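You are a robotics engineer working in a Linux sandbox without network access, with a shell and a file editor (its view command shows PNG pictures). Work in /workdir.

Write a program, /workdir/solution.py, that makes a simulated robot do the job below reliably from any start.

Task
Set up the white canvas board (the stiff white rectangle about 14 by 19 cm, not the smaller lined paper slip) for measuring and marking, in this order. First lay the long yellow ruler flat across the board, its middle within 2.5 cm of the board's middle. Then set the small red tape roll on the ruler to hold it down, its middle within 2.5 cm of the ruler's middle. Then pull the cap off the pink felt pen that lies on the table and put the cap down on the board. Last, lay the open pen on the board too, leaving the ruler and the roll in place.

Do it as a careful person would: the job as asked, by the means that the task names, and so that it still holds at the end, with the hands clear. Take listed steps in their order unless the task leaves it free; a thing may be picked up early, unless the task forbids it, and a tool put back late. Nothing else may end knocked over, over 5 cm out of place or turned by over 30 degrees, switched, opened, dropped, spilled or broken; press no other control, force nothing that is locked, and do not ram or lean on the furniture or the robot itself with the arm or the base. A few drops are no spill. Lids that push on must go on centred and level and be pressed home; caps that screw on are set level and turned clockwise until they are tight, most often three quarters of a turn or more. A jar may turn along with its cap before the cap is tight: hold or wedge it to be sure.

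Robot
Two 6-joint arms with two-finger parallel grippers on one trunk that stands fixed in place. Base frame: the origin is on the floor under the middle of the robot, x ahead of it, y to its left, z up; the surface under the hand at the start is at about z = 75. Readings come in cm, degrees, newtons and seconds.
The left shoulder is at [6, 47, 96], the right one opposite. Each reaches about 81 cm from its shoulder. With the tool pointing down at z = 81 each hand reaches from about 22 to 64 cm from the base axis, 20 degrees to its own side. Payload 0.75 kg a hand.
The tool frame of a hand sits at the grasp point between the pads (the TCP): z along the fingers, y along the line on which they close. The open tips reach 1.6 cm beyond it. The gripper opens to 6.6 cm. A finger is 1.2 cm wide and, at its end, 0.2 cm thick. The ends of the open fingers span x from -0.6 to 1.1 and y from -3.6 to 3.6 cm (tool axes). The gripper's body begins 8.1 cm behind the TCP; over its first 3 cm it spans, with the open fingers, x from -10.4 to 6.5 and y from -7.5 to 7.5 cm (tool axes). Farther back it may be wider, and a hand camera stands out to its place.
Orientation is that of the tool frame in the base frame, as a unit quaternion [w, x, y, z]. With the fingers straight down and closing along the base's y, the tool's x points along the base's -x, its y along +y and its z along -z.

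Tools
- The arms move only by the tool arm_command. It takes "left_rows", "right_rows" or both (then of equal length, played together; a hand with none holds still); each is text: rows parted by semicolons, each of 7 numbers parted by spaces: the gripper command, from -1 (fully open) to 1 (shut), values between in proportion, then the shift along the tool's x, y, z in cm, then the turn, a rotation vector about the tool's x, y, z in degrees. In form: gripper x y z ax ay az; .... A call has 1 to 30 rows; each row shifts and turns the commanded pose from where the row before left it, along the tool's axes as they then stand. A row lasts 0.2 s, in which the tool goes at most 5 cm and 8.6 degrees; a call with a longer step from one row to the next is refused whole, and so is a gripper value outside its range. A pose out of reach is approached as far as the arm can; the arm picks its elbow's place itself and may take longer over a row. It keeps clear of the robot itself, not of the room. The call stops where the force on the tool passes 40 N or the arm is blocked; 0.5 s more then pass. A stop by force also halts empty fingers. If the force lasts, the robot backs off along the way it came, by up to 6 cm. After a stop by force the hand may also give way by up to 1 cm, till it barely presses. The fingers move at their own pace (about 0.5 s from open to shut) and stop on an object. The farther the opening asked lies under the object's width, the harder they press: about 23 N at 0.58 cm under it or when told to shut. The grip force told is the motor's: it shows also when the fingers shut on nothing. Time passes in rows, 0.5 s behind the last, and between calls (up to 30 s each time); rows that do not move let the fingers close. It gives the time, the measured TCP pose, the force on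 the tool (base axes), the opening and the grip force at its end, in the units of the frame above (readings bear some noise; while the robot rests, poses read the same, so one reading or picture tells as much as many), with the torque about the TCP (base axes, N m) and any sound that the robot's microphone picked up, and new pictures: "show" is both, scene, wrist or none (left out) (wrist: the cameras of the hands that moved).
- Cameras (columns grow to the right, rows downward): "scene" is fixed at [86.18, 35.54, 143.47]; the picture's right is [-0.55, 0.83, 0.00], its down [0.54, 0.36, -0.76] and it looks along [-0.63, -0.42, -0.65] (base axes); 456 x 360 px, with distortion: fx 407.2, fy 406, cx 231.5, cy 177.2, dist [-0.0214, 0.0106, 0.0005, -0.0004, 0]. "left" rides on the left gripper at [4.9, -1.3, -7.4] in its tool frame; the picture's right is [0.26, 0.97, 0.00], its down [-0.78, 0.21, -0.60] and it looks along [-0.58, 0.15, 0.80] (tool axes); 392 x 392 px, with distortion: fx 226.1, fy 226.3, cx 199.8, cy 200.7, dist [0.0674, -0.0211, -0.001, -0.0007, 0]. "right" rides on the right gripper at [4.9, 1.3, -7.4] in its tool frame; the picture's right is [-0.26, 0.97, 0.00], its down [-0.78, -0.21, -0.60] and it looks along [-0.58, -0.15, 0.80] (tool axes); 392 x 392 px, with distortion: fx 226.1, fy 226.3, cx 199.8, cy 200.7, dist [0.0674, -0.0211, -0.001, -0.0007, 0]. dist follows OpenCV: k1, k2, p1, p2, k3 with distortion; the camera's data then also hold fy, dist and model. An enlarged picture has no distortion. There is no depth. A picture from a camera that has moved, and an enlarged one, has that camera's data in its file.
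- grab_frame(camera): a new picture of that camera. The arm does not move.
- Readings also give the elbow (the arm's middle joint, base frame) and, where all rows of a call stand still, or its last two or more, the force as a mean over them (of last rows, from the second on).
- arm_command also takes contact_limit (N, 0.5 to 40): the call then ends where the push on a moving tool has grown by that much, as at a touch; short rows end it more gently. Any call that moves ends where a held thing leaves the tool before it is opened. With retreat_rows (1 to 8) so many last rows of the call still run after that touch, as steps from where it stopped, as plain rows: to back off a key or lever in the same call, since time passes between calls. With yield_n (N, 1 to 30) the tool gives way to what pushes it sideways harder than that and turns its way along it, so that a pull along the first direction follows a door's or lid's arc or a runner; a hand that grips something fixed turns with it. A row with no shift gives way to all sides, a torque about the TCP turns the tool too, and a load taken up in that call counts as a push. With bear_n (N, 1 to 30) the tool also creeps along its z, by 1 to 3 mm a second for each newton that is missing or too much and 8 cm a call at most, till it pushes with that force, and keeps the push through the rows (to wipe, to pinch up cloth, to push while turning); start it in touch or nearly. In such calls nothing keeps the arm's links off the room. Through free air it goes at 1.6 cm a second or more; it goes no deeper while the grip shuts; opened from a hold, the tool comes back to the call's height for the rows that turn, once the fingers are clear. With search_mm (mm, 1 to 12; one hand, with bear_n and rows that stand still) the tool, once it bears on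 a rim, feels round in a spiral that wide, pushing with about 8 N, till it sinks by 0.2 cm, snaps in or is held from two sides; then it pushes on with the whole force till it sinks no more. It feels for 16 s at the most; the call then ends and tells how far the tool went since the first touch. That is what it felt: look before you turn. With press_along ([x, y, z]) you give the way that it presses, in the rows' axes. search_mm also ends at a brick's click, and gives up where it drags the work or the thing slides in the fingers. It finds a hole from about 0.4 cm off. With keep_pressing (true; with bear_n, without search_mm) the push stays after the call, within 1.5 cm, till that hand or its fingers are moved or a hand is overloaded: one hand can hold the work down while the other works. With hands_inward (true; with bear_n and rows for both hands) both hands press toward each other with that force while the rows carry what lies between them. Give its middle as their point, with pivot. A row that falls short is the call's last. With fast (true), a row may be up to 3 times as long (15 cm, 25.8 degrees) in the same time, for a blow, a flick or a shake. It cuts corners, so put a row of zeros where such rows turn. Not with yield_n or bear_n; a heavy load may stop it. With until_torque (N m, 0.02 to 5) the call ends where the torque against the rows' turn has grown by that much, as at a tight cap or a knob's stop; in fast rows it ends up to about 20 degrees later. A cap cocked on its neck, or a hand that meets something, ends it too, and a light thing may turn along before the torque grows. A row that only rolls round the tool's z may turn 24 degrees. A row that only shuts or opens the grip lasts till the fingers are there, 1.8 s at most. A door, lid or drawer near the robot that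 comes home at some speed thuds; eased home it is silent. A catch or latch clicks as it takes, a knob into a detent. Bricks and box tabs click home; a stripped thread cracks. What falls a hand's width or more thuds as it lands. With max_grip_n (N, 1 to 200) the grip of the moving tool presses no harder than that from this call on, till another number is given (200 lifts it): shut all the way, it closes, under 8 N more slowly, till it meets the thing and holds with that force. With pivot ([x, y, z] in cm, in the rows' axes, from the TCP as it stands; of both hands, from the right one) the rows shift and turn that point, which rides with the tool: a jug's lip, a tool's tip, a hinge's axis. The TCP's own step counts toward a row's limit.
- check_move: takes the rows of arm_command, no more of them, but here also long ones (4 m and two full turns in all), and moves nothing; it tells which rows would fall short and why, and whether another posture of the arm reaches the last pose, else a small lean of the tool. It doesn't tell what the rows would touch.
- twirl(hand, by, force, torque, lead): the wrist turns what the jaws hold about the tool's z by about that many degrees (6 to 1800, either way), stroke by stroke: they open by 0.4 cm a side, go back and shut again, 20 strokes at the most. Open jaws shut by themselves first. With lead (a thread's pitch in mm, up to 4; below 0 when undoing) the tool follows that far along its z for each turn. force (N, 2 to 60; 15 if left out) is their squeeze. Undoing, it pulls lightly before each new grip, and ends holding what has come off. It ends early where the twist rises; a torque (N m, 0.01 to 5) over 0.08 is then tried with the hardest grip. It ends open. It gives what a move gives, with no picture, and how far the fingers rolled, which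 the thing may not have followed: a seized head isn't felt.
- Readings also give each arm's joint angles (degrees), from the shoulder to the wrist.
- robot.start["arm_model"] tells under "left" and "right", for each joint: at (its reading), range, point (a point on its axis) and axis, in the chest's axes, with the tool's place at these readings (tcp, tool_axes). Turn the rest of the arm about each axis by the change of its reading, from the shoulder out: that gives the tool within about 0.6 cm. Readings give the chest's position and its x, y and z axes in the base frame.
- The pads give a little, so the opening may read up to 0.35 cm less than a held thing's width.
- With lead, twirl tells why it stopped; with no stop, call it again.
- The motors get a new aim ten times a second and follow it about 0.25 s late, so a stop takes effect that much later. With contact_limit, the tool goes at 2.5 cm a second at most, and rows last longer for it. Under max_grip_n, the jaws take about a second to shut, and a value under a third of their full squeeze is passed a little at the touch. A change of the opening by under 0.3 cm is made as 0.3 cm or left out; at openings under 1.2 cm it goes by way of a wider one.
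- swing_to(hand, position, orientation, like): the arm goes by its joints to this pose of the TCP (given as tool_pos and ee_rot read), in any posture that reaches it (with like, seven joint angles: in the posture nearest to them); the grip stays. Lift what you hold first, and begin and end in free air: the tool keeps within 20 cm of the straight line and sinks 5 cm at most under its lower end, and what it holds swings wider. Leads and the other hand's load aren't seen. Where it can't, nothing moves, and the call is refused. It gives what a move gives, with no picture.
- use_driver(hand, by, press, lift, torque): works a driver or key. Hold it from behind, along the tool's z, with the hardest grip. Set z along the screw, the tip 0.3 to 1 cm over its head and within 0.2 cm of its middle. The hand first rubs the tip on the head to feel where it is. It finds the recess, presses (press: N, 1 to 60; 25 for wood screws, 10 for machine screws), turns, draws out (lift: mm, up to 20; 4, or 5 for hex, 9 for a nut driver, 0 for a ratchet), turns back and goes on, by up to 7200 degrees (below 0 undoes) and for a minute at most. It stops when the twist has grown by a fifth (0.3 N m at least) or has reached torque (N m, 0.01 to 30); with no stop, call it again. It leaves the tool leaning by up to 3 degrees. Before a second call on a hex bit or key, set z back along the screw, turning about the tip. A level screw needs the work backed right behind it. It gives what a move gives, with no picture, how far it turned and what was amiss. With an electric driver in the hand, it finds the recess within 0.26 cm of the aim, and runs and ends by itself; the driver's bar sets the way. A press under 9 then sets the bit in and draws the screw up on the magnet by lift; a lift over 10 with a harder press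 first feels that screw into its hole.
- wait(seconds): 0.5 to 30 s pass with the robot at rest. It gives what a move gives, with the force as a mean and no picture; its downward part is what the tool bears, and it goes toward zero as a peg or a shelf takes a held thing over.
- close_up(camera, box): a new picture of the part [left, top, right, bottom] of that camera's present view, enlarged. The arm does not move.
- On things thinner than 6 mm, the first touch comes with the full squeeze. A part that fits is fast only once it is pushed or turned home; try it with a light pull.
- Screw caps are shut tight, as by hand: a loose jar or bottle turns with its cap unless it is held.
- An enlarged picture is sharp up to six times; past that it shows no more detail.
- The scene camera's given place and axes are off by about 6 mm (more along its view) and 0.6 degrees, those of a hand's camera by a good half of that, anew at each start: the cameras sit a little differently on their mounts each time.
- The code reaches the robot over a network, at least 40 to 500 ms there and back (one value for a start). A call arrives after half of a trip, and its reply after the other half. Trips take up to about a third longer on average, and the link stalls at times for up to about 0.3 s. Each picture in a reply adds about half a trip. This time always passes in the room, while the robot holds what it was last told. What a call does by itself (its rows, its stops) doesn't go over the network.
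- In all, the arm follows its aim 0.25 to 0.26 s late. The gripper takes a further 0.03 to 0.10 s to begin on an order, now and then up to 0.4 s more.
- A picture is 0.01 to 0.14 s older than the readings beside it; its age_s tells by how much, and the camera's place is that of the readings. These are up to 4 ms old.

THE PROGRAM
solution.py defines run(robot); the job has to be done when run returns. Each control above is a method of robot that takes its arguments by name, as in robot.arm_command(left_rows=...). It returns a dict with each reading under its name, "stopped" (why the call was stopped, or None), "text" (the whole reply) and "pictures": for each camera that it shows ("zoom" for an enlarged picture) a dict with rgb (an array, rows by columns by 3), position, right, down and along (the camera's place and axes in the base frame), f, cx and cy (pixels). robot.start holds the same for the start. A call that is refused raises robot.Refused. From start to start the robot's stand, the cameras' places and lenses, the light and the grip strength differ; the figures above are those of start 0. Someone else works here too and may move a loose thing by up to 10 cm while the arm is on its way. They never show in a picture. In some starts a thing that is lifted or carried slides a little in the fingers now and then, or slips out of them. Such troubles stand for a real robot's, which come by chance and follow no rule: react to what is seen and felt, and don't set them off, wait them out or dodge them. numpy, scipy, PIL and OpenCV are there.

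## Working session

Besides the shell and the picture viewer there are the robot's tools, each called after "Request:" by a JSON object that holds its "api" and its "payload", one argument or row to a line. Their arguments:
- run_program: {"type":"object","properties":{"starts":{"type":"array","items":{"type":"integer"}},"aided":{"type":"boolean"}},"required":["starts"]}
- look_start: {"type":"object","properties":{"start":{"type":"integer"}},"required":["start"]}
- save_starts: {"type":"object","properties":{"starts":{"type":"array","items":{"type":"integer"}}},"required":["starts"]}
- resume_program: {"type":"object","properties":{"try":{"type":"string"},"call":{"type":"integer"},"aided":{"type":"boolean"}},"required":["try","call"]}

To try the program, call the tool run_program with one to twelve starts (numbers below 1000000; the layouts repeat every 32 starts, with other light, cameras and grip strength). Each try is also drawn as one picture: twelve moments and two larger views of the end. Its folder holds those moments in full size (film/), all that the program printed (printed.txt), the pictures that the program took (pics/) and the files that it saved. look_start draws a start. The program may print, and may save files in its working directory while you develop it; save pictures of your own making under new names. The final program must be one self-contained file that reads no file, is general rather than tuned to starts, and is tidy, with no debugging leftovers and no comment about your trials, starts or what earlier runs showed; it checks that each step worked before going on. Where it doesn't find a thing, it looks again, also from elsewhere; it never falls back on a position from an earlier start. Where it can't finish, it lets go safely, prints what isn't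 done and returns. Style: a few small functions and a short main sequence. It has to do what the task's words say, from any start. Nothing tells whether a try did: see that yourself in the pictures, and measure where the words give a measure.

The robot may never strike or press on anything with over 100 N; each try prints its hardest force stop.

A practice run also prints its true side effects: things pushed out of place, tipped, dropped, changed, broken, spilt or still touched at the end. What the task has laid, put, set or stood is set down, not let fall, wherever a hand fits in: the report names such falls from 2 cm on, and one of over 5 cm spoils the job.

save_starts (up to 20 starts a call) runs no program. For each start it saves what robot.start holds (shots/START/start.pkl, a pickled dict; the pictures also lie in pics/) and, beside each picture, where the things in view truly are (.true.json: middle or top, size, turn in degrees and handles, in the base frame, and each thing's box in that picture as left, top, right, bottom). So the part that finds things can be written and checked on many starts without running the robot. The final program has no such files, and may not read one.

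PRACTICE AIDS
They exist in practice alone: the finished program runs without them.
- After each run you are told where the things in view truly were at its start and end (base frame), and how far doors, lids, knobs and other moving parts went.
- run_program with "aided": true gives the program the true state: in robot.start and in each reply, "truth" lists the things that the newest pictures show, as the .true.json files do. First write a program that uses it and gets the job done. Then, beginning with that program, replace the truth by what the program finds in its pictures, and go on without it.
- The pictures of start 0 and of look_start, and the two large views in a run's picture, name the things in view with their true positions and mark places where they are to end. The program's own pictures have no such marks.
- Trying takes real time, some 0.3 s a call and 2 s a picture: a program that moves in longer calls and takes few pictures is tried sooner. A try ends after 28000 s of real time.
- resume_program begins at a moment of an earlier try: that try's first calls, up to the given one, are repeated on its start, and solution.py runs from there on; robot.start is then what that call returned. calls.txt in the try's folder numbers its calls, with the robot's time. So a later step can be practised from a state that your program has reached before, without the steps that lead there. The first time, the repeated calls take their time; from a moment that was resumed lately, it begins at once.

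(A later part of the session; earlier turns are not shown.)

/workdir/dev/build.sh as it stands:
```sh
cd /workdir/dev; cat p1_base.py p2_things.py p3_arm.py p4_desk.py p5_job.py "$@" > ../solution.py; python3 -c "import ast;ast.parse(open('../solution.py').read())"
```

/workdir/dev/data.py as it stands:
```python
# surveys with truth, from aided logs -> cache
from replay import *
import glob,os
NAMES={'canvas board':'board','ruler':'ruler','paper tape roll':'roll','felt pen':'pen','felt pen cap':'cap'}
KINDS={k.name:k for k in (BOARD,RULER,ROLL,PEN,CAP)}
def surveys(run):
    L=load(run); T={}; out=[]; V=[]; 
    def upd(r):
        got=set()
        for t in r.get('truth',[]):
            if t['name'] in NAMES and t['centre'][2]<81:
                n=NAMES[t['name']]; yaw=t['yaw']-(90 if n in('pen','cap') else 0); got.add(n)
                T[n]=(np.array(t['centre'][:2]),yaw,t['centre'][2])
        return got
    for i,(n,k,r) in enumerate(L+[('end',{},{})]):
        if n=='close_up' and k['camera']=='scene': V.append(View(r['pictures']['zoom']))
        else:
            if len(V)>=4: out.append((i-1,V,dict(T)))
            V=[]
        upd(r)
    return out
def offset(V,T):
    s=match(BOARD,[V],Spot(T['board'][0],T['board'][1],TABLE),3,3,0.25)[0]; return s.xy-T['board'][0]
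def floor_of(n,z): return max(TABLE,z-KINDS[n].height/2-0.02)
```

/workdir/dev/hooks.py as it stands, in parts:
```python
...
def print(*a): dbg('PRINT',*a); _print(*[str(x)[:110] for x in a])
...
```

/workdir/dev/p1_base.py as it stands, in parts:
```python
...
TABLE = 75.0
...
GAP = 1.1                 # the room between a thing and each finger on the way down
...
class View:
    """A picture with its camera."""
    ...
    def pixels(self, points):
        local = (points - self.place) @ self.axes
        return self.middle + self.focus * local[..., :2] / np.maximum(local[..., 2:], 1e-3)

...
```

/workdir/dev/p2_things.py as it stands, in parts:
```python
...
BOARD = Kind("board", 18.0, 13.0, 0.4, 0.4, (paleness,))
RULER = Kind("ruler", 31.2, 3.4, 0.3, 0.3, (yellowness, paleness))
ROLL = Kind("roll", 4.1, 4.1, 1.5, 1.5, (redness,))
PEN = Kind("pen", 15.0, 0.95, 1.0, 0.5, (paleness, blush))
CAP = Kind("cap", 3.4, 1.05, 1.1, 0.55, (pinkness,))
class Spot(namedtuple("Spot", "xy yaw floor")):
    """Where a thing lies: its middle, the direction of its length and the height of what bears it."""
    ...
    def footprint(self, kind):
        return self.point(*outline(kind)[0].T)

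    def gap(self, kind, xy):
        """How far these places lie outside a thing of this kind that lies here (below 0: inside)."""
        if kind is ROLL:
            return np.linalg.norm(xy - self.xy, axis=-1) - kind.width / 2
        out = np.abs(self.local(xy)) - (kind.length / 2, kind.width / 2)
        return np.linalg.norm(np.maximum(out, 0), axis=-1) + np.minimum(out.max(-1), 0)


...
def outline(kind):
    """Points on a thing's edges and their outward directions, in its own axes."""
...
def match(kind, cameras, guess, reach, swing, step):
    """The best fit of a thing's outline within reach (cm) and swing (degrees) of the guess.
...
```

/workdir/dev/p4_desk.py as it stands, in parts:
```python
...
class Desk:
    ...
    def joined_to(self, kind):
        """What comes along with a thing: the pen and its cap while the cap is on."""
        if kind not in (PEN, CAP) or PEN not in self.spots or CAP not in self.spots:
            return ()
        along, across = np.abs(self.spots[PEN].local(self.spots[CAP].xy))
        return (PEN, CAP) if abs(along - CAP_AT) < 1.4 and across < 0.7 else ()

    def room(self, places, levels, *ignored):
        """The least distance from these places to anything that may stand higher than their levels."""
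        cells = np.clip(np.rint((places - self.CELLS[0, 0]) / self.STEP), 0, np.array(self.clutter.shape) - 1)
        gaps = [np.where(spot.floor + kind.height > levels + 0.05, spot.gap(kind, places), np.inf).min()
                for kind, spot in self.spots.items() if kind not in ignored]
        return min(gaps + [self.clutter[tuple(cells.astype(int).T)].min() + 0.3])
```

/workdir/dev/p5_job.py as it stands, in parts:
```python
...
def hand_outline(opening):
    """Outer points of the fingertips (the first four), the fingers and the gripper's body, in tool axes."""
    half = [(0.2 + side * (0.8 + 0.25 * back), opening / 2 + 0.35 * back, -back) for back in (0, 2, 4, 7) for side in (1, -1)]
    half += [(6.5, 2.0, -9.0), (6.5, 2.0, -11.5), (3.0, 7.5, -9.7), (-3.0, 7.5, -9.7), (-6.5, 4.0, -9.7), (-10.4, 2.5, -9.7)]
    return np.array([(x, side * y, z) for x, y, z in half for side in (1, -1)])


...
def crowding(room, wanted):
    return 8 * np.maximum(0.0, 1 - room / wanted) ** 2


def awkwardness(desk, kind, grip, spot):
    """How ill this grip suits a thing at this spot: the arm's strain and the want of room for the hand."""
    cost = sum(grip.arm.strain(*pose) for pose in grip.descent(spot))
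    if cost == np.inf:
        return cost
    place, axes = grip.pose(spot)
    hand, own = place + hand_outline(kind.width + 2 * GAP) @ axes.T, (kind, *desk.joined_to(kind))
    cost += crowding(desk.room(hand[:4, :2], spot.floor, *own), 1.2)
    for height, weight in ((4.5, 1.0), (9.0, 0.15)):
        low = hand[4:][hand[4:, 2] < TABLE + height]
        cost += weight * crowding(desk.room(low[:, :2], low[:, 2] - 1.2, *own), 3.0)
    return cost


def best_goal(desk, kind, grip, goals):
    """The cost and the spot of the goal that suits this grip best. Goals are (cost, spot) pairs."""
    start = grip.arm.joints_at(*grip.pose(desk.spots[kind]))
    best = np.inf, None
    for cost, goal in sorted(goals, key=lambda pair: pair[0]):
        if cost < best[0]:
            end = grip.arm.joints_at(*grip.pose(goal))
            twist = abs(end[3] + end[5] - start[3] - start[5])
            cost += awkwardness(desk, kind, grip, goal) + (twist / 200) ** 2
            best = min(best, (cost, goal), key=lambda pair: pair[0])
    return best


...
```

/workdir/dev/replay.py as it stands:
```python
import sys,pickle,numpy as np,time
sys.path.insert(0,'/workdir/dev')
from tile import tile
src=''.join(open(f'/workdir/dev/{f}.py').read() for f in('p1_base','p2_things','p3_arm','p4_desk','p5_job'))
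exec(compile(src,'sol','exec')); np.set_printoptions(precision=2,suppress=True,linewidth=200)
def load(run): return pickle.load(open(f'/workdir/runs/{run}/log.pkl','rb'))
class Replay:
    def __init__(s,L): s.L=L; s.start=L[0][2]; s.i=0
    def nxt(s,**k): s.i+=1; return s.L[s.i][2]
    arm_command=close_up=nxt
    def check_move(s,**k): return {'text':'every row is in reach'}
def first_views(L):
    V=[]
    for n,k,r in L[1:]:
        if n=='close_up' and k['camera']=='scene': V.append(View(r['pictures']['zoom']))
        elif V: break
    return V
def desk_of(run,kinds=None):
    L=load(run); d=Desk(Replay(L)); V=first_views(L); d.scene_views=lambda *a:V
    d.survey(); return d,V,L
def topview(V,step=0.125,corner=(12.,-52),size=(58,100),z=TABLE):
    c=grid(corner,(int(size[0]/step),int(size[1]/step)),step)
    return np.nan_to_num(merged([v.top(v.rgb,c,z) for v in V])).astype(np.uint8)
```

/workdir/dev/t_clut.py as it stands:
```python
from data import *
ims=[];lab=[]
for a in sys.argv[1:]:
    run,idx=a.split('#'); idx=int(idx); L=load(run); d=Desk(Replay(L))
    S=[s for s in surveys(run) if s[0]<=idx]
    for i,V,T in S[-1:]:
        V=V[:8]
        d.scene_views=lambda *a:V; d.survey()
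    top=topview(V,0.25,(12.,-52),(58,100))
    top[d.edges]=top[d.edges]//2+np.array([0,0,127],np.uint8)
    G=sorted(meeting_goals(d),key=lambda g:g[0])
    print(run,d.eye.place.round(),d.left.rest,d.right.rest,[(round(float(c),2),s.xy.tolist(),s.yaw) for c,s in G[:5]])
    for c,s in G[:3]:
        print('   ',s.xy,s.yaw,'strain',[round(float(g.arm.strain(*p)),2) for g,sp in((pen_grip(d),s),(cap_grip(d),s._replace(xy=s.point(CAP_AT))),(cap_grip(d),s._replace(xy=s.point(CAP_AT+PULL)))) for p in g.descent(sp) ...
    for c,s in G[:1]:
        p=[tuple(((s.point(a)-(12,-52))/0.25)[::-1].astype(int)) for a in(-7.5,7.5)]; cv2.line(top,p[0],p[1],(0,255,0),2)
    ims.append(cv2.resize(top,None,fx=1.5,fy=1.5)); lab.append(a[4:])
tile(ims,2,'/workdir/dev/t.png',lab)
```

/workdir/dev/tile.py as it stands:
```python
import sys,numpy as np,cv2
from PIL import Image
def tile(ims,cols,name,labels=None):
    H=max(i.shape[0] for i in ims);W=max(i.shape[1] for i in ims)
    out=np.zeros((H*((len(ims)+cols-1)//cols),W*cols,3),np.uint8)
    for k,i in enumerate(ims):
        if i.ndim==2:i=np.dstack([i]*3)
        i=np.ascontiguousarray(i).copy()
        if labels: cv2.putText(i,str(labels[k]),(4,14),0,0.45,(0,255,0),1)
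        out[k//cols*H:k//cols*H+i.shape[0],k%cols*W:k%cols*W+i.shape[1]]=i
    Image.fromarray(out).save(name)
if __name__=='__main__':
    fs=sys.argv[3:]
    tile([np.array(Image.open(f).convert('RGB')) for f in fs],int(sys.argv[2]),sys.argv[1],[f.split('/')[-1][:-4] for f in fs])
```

View /workdir/dev/t.png

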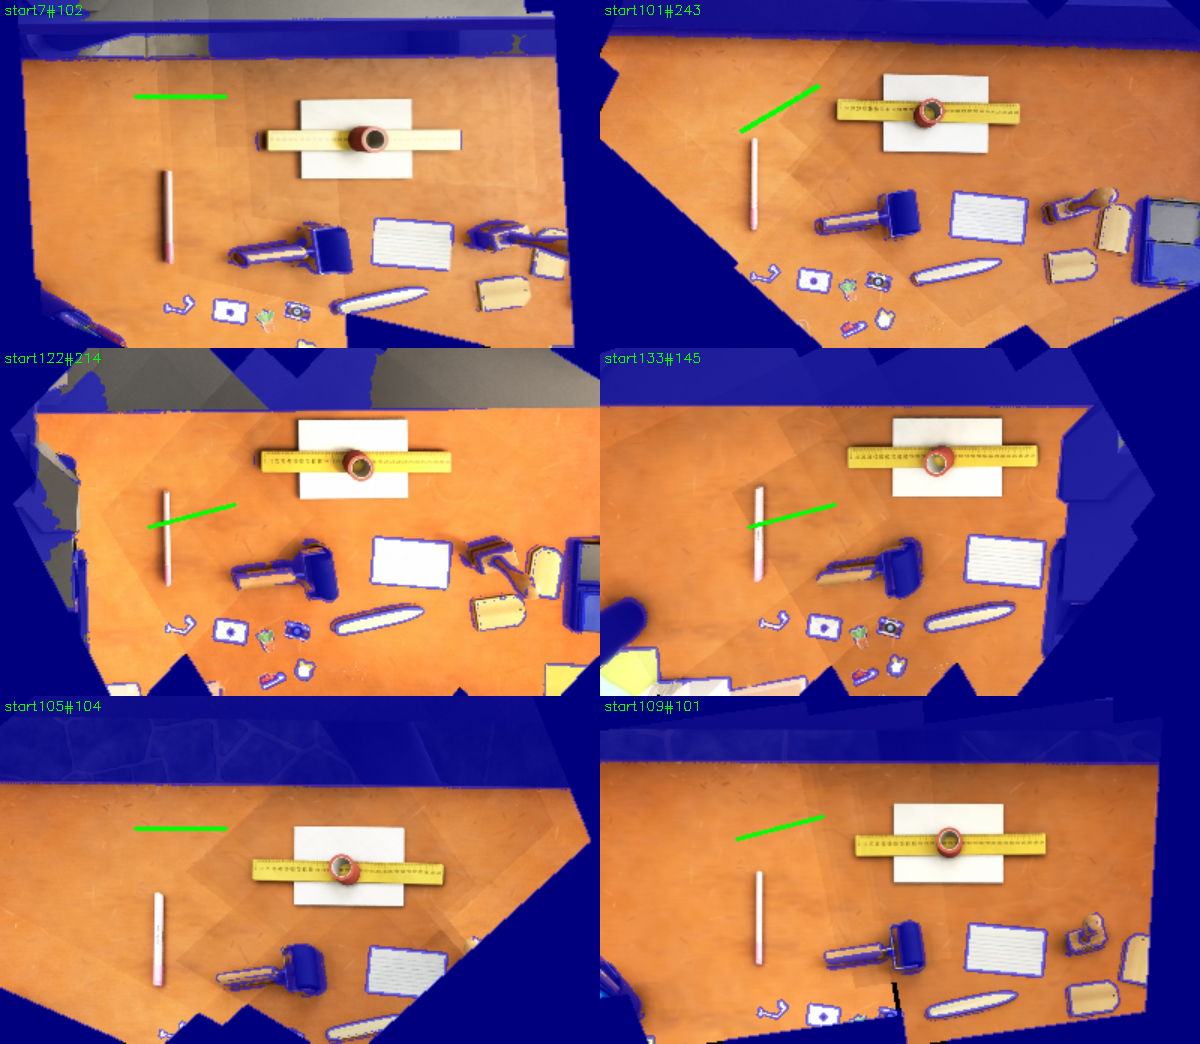

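```bash
cd /workdir/dev && python3 - <<'E'
s=open('p4_desk.py').read()
a=s.index('    def room(self')
s=s[:a]+'''    def clearance(self, places):
        """The distances from these places to the clutter."""
        cells = np.clip(np.rint((places - self.CELLS[0, 0]) / self.STEP), 0, np.array(self.clutter.shape) - 1)
        return self.clutter[tuple(cells.astype(int).T)] + 0.3

    def room(self, places, floor, *ignored, rise=0.0):
        """The least distance from these places, at a rise over floor, to anything that stands higher than floor."""
        things = [(spot.gap(kind, places), spot.floor + kind.height) for kind, spot in self.spots.items() if kind not in ignored]
        things.append((self.clearance(places), TABLE + 1))
        return min(np.maximum(gaps, floor + rise - top).min() for gaps, top in things if top > floor + 0.05)
'''
open('p4_desk.py','w').write(s)
s=open('p5_job.py').read()
a=s.index('    hand, own = place'); b=s.index('def best_goal')
s=s[:a]+'''    hand = place + hand_outline(kind.width + 2 * GAP) @ axes.T
    cost += crowding(desk.room(hand[:, :2], spot.floor, kind, *desk.joined_to(kind), rise=hand[:, 2] - spot.floor), 1.2)
    clearance = desk.clearance(hand[:, :2])
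    for height, weight in ((4.5, 0.7), (9.0, 0.15)):
        cost += weight * crowding(clearance[hand[:, 2] < TABLE + height].min(), 3.0)
    return cost


'''+s[b:]
s=s.replace("Outer points of the fingertips (the first four), the fingers and the gripper's body, in tool axes.","Outer points of the fingers and the gripper's body, in tool axes from the fingertips.")
open('p5_job.py','w').write(s)
E
python3 t_clut.py 015_start7#102 015_start101#243 015_start122#214 015_start133#145 015_start105#104 015_start109#101 012_start3#96 012_start4#140 012_start5#135 012_start8#193 012_start10#155 009_start1#80 | grep -v strain
```

```text
015_start7 [ 32. -80. 132.] [ 33.    46.04 114.  ] [ 20.   -46.08 114.  ] [(3.91, [30.0, -20.0], 90), (4.33, [28.0, -20.0], 90), (4.63, [28.0, -22.0], 90), (4.89, [30.0, -18.0], 90), (5.79, [48.0, -16.0], 120)]
015_start101 [ 71. -48. 149.] [ 33.    46.08 114.  ] [ 33.   -46.04 114.  ] [(6.95, [40.0, -20.0], 105), (8.97, [40.0, -16.0], 90), (9.19, [30.0, -22.0], 120), (9.37, [42.0, -20.0], 120), (10.17, [44.0, -16.0], 105)]
015_start122 [-18. -44. 154.] [ 33.    46.06 114.  ] [ 33.   -46.06 114.  ] [(2.69, [36.0, -18.0], 90), (2.69, [40.0, -18.0], 105), (2.72, [40.0, -20.0], 105), (2.8, [36.0, -20.0], 90), (3.12, [38.0, -18.0], 90)]
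015_start133 [-11.  48. 146.] [ 33.    46.05 114.  ] [ 33.   -46.07 114.  ] [(2.01, [40.0, -20.0], 105), (3.01, [40.0, -18.0], 105), (3.36, [36.0, -20.0], 90), (3.8, [44.0, -18.0], 120), (3.86, [42.0, -18.0], 105)]
015_start105 [ 81.  46. 139.] [ 33.    46.05 114.  ] [ 33.   -46.07 114.  ] [(3.19, [36.0, -20.0], 90), (4.11, [40.0, -20.0], 105), (5.01, [34.0, -20.0], 90), (5.08, [38.0, -20.0], 105), (5.41, [36.0, -18.0], 90)]
015_start109 [100.   7. 187.] [ 33.    46.05 114.  ] [ 33.   -46.07 114.  ] [(2.42, [32.0, -22.0], 90), (2.93, [32.0, -20.0], 90), (3.17, [36.0, -22.0], 105), (3.63, [40.0, -20.0], 120), (3.74, [36.0, -20.0], 105)]
012_start3 [ 91.   2. 154.] [ 33.    46.06 114.  ] [ 33.   -46.06 114.  ] [(4.92, [38.0, -20.0], 105), (5.39, [34.0, -20.0], 90), (5.48, [34.0, -22.0], 90), (5.89, [36.0, -20.0], 90), (7.12, [42.0, -20.0], 120)]
012_start4 [ 86.  19. 149.] [ 33.    46.06 114.  ] [ 33.   -46.06 114.  ] [(3.26, [34.0, -22.0], 105), (4.27, [30.0, -22.0], 90), (5.18, [30.0, -20.0], 90), (5.99, [38.0, -22.0], 120), (6.5, [28.0, -22.0], 90)]
012_start5 [ 98.   9. 132.] [ 33.    46.06 114.  ] [ 33.   -46.06 114.  ] [(2.9, [40.0, -20.0], 105), (4.05, [40.0, -18.0], 105), (4.75, [36.0, -20.0], 90), (5.44, [44.0, -18.0], 120), (6.31, [42.0, -18.0], 120)]
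012_start8 [-21. -40. 154.] [ 33.    46.07 114.  ] [ 33.   -46.05 114.  ] [(2.15, [40.0, -20.0], 105), (2.47, [34.0, -20.0], 90), (2.73, [34.0, -22.0], 90), (2.82, [38.0, -20.0], 105), (3.11, [42.0, -20.0], 120)]
012_start10 [106. -76. 152.] [ 33.    46.05 114.  ] [ 33.   -46.07 114.  ] [(3.86, [34.0, -22.0], 105), (4.02, [36.0, -20.0], 105), (4.2, [38.0, -20.0], 120), (4.32, [34.0, -20.0], 105), (4.4, [30.0, -22.0], 90)]
009_start1 [ 89.  10. 149.] [ 33.    46.06 114.  ] [ 33.   -46.06 114.  ] [(3.28, [32.0, -22.0], 105), (4.26, [28.0, -20.0], 90), (4.39, [28.0, -22.0], 90), (6.15, [34.0, -22.0], 120), (6.42, [36.0, -20.0], 120)]
```

View /workdir/dev/t.png

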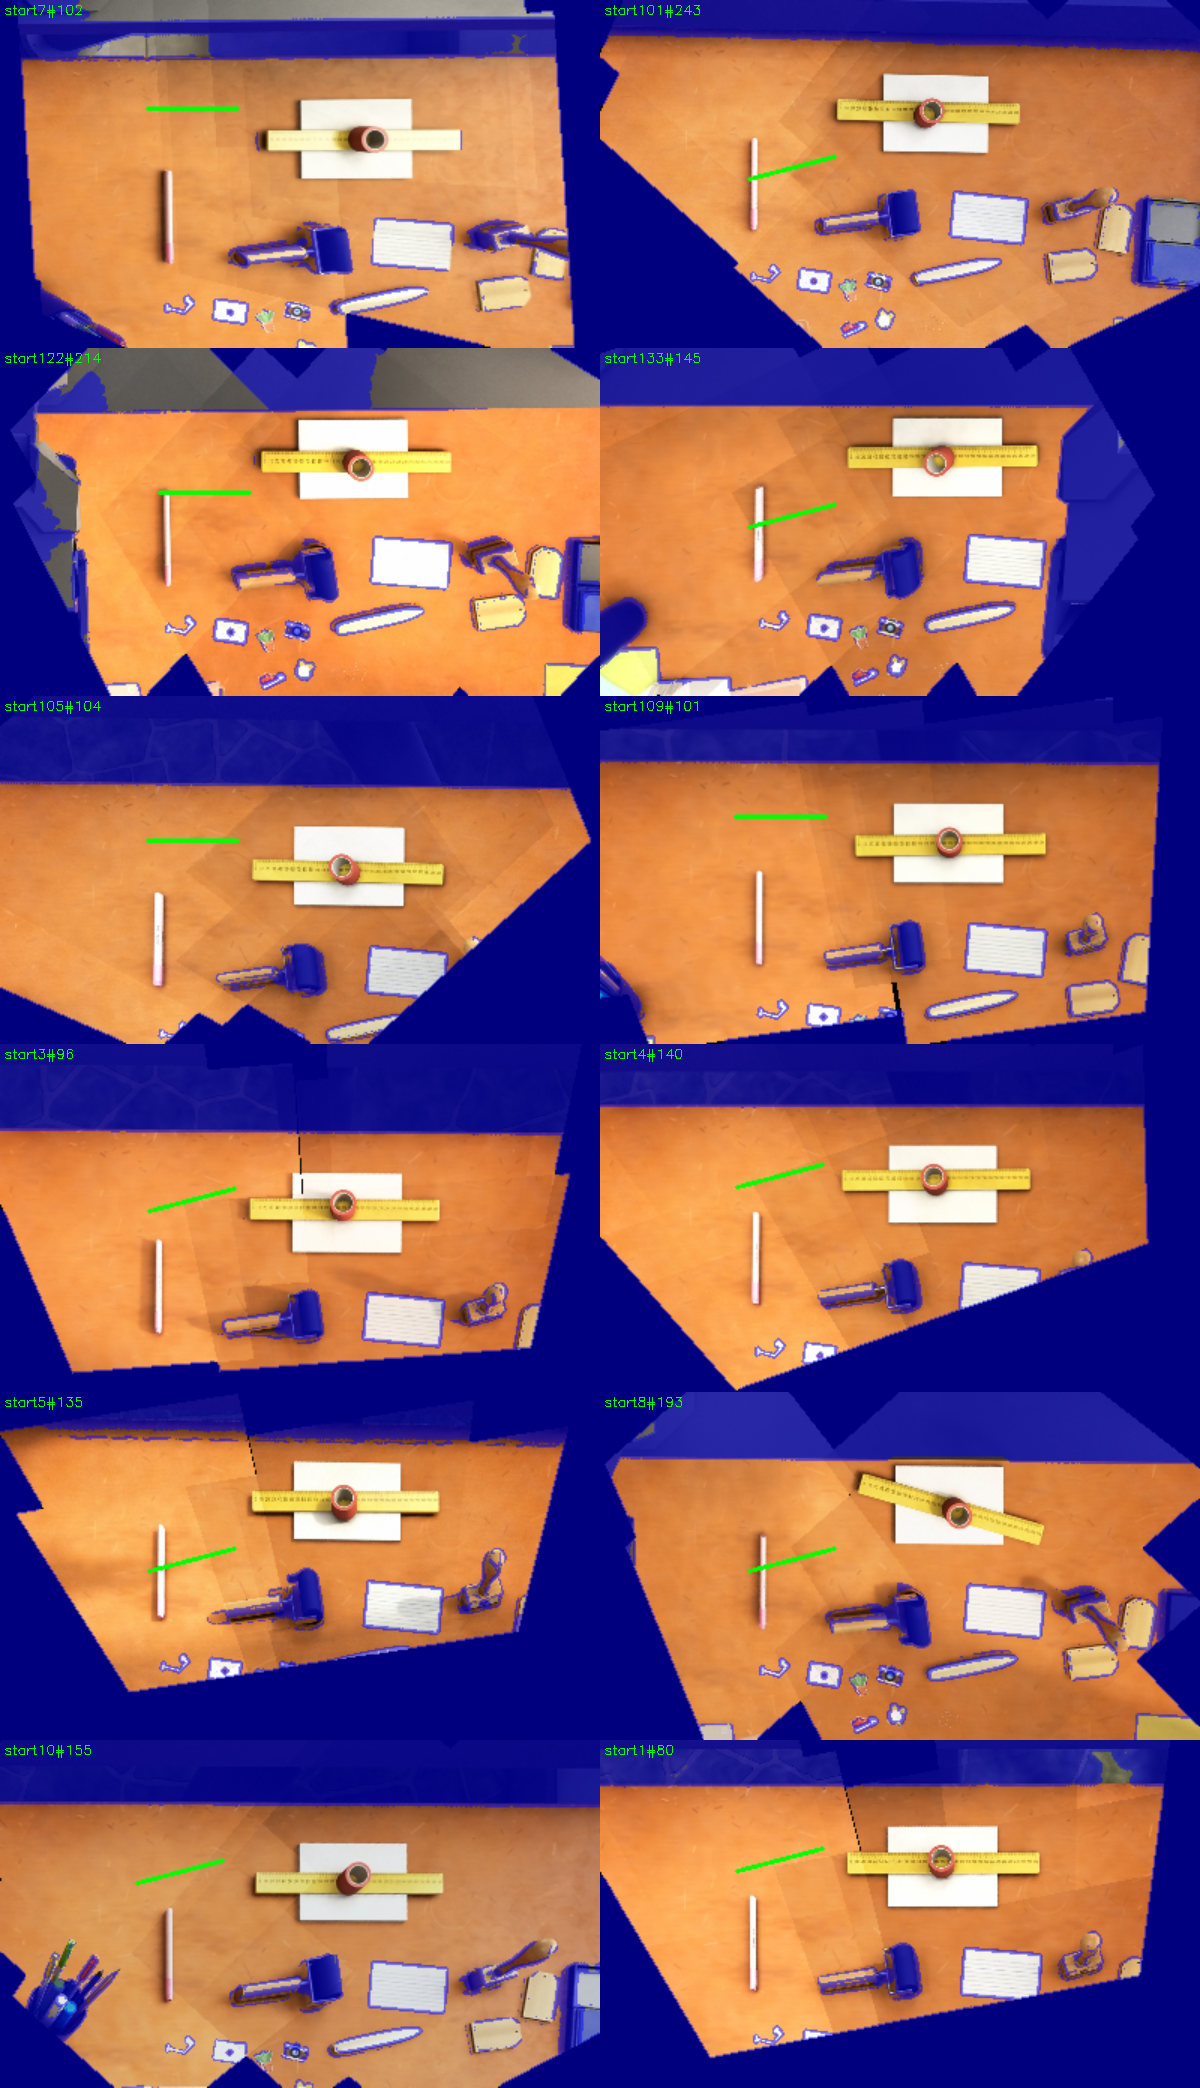

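```bash
cd /workdir/runs && grep -B14 -A8 "PRINT the board is not" 015_start122/out.txt | cut -c1-190; echo; grep -B9 -A6 "PRINT the left hand stopped" 015_start7/out.txt | cut -c1-190; echo; for s in 7 101 105 109 122 133; do python3 - <<E
import re
t=open('015_start$s/out.txt').read()
lk=[max(eval(m)) for m in re.findall(r'like (\[.*?\])',t)]
print($s,'looks',len(lk),'rejected',t.count('LOOK False'),'like min/med',min(lk),sorted(lk)[len(lk)//2],'| low edges',re.findall(r'see (\w+) .*edge (0\.[0-7]\d) sight (\S+)',t))
E
done
```

```text
#464 l move [25.8 10.8 75.8] err [ 0.01 -0.2   0.31] [-0.3 -0.1 -0.2] F [-10.  10.  11.] w 0.89 ruler[30.4, 6.1, 75.5]y89t0 paper tape roll[30.5, 5.9, 76.4]y57t0 felt pen cap[25.8, 10.0, 75.
#466 l LOWERED [ 0.09 -0.31  0.29] Fz [7.2, 10.6, 14.8, -1.2]
#467 l open 2.5 w 2.5 grip 0.1 F [ 0. -3. -3.] at [25.91 10.47 76.06] ruler[30.5, 6.0, 75.5]y89t0 paper tape roll[30.5, 5.8, 76.4]y57t0 felt pen cap[25.9, 9.9, 75.9]y164t90
#468 l move [25.9 10.5 77.6] err [ 0.03 -0.04  0.01] [-0.1 -0.2  0.2] F [  7.  -9. -11.] w 2.5 
#469 l move [25.9 10.4 83.6] err [ 0.07  0.03 -0.04] [-0.1 -0.  -0. ] F [-2.  0. -9.] w 2.5 
#470 l LOOK False like [0.22, 0.13] chg [0. 0. 0.] [0. 0. 0.] fing [ 0.61 -0.4  -0.52]
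#471   see cap [25.96 10.25] yaw 75.2 floor 75.4 edge 1.00 sight 1.72
#472 l move [26.  10.5 87. ] err [-0.08  0.01 -0.1 ] [-0. -0. -0.] F [ -1.   2. -10.] w 2.5 
#474 l move [ 33.   46.1 114. ] err [ 0.12  0.18 -0.33] [-0.8 -0.1  0. ] F [-11.   0. -13.] w 2.5 
#475 l open 6.6 w 6.58 grip 0.0 F [1. 1. 0.] at [ 33.11  46.24 113.68] 
#476 r move [ 45.1 -14.4  78.8] err [-0.21 -0.08 -0.32] [-0.2  0.2  0. ] F [-3. -1. -9.] w 0.8 felt pen[43.2, -10.7, 78.3]y-165t93
#478 r move [34.9  1.8 78.8] err [0.07 0.03 0.15] [-0.  -0.7 -0. ] F [-5. -8.  4.] w 0.8 ruler[30.5, 6.0, 75.5]y89t0 paper tape roll[30.5, 5.8, 76.4]y57t0 felt pen[35.0, 5.9, 78.5]y-180t95
#479 r LOOK True like [0.54] chg [ 0.25 -0.1   0.12] [-0.   1.2 -0.5] fing [ 0.49 -0.39 -0.46]
#480   see board [30.45  6.36] yaw -90.4 floor 75.0 edge 0.61 sight 1.29
PRINT the board is not where it was
#481 r move [35.2  1.7 76.6] err [0.07 0.13 0.2 ] [ 0.3  0.2 -0.2] F [4. 3. 6.] w 0.8 ruler[30.5, 6.0, 75.5]y89t0 paper tape roll[30.5, 5.8, 76.4]y57t0 felt pen[35.1, 5.9, 76.2]y-180t95
#482 r move [35.2  1.7 75.8] err [0.05 0.1  0.24] [ 0.3  0.1 -0.2] F [3. 1. 5.] w 0.8 ruler[30.5, 6.0, 75.5]y89t0 paper tape roll[30.5, 5.8, 76.4]y57t0 felt pen[35.1, 5.9, 75.9]y178t90
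#485 r LOWERED [0.08 0.2  0.22] Fz [5.3, 9.2, 12.4, -1.2]
#486 r open 2.4 w 2.41 grip 0.0 F [-2. -0.  0.] at [35.42  1.84 76.06] ruler[30.4, 6.0, 75.5]y89t0 paper tape roll[30.5, 5.9, 76.4]y57t0 felt pen[34.8, 6.0, 75.9]y179t90
#487 r move [35.4  1.8 77.6] err [-0.13 -0.17 -0.44] [-0.4  0.3  0. ] F [  8.  11. -11.] w 2.41 
#488 r move [35.3  1.7 83.1] err [ 0.   -0.21 -0.49] [-0.4  0.4 -0.3] F [-2. -3. -9.] w 2.41 
#489 r move [35.3  1.5 87. ] err [-0.13 -0.13 -0.15] [-0.2  0.2  0.1] F [-0.  1. -9.] w 2.41 
#491 r move [ 33.  -46.1 114. ] err [-0.31  0.    0.14] [ 0.7 -0.3  0.7] F [-11.   1. -14.] w 2.41 

#342 l LOOK True like [0.47] chg [ 0.02 -0.02 -0.07] [-0.4  0.2  0.1] fing [0.34 0.25 0.76]
#343   see cap [47.68 -1.78] yaw 100.3 floor 75.0 edge 1.00 sight 1.61
#345 l move [47.6 -1.6 76.2] err [-0.08 -0.01 -0.11] [-0.1  0.  -0.3] F [-4.  5.  5.] w 3.19 
#346 l move [47.6 -1.6 75.4] err [-0.06 -0.39  0.64] [-0.3 -0.4 -0.2] F [-17.  16.   9.] w 3.16 
#349 l LOWERED [-0.05 -0.68  0.55] Fz [9.2, 10.5, 12.1, -0.1]
#350 l open 0.0 w 0.82 grip 33.4 F [1. 1. 0.] at [47.64 -2.26 75.99] felt pen[48.6, -8.7, 75.6]y-170t90 felt pen cap[47.4, -2.6, 75.6]y-169t90
#351 r move [ 49.4 -12.6  76.5] err [-0.19 -0.14 -0.58] [-0.3  0.7 -0.1] F [ 20.  10. -12.] w 0.79 felt pen[48.4, -8.9, 75.8]y-170t91 felt pen cap[47.3, -2.7, 75.6]y-169t91
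#352 l move [47.6 -2.3 77. ] err [-0.11  0.01 -0.5 ] [0.3 0.1 0.1] F [ 17. -16. -10.] w 0.82 felt pen[48.4, -8.7, 76.2]y-170t92 felt pen cap[47.3, -2.6, 76.0]y-169t91
#353 l move [46.1  5.6 76.5] err [ 0.04  0.05 -0.06] [ 0.1 -0.3  0.3] F [-3.  2. -0.] w 0.0 felt pen cap[46.1, 5.0, 75.5]y-172t90
PRINT the left hand stopped in row 14 (left hand): the held thing left the tool; the commanded pose is now the measured one
#354 r move [ 49.2 -12.7  76.2] err [0.1  0.15 0.2 ] [ 0.1 -0.2  0.1] F [4. 2. 0.] w 0.79 felt pen[48.5, -8.7, 76.3]y-169t92
#355 r move [ 49.2 -12.7  75.4] err [-0.14  0.06  0.03] [ 0.2  0.6 -0.1] F [-4. -4. 14.] w 0.79 felt pen[48.3, -8.8, 75.5]y-171t90
#356 r LOWERED [-0.15  0.07  0.04] Fz [0.0, 0.4, 14.4, 5.0]
#357 l open 1.6 w 1.58 grip 0.1 F [-3.  2. -0.] at [46.15  5.68 76.44] felt pen cap[46.1, 5.0, 75.5]y-172t90
#358 l move [46.2  5.7 77.9] err [-0.15  0.16 -0.41] [ 0.2  0.1 -0.1] F [ 14. -12. -10.] w 1.58 
#359 l move [46.   5.8 83.5] err [-0.17  0.22 -0.62] [0.5 0.4 0.1] F [-2.  0. -9.] w 1.58 

7 looks 30 rejected 3 like min/med 0.2 0.59 | low edges [('board', '0.78', '1.42'), ('cap', '0.33', '1.00')]
101 looks 22 rejected 2 like min/med 0.0 0.58 | low edges [('ruler', '0.54', '0.71'), ('board', '0.77', '1.12'), ('cap', '0.48', '1.00'), ('board', '0.78', '0.79')]
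105 looks 16 rejected 1 like min/med 0.19 0.62 | low edges [('board', '0.65', '1.40'), ('cap', '0.47', '1.00')]
109 looks 16 rejected 1 like min/med 0.15 0.65 | low edges [('board', '0.77', '1.38'), ('cap', '0.28', '1.00')]
122 looks 35 rejected 6 like min/med 0.0 0.56 | low edges [('roll', '0.24', '1.06'), ('roll', '0.53', '1.00'), ('roll', '0.39', '1.00'), ('roll', '0.67', '2.00'), ('cap', '0.00', '0.50'), ('board', '0.61', '1.29')]
133 looks 19 rejected 4 like min/med 0.16 0.59 | low edges [('ruler', '0.20', '0.66'), ('cap', '0.35', '1.00'), ('board', '0.77', '1.12'), ('board', '0.67', '1.29')]
```

```bash
cd /workdir/dev && cat > t_chk.py <<'E'
from replay import *
import glob
KINDS={k.name:k for k in (BOARD,RULER,ROLL,PEN,CAP)}
def checks(pats,name):
    for p in pats:
        for f in sorted(glob.glob(f'/workdir/runs/{p}*/log.pkl')):
            run=f.split('/')[-2]; L=load(run)
            for i,(n,k,r) in enumerate(L):
                if 'view' in r:
                    v=View(r['pictures']['zoom']); v.place,v.axes=r['view'][:2]; S=[]; j=i+1
                    while j<len(L) and L[j][0]=='close_up' and L[j][1]['camera']=='scene' and j<i+3: S.append(View(L[j][2]['pictures']['zoom'])); j+=1
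                    for s in L[j-1][2].get('seen',[]):
                        if s[0]==name and S: yield run,i,v,S,Spot(*s[1]),s[2],r['view'][2]
if __name__=='__main__':
    ims=[];lab=[];name=sys.argv[1]; kind=KINDS[name]; out=[]
    for run,i,v,S,spot,e,ok in checks(sys.argv[2:],name):
        r=[match(kind,c,spot,1.2,min(10,60/kind.length),0.08) for c in([[v],S],[[v]],[S])]
        out.append(f"{run[9:]}#{i}{'' if ok else '!'} {e:.2f}->"+'/'.join(f'{x[1]:.2f}' for x in r)+f' d{np.linalg.norm(r[1][0].xy-r[2][0].xy):.1f}')
        if r[0][1]<0.8 and len(ims)<12:
            for w in (v,S[0]):
                im=w.rgb.astype(np.uint8).copy()
                for q in w.pixels(np.c_[r[0][0].footprint(kind),np.full(len(outline(kind)[0]),spot.floor+kind.level)]): cv2.circle(im,tuple(np.clip(q,-99,999).astype(int)),2,(0,255,0),-1)
                ims.append(im); lab.append(f'{run[9:]}#{i} {r[0][1]:.2f}')
    print(' | '.join(out))
    if ims: tile(ims,4,'t.png',lab)
E
python3 t_chk.py board 015
```

```text
101#179! 0.77->0.77/0.69/0.91 d1.0 | 101#324 0.80->0.80/0.80/0.87 d1.2 | 101#343 0.78->0.78/0.59/0.79 d1.2 | 105#33! 0.65->0.66/0.56/0.91 d1.1 | 105#187 0.82->0.82/0.75/0.89 d0.4 | 105#206 0.85->0.85/0.58/0.92 d0.2 | 109#33! 0.77->0.78/0.60/0.92 d0.1 | 109#184 0.80->0.79/0.68/0.81 d0.4 | 109#203 0.87->0.87/0.64/0.91 d1.0 | 122#116! 0.82->0.82/0.71/0.93 d0.3 | 122#460! 0.96->0.96/0.96/0.95 d0.8 | 122#479 0.61->0.60/0.40/0.69 d0.3 | 133#80! 0.84->0.84/0.46/0.92 d1.0 | 133#234 0.77->0.76/0.89/0.93 d1.2 | 133#252 0.67->0.67/0.45/0.68 d1.0 | 7#34! 0.78->0.77/0.60/0.91 d0.2 | 7#403! 0.83->0.83/0.65/0.88 d0.2 | 7#447 0.83->0.84/0.62/0.84 d0.1
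```

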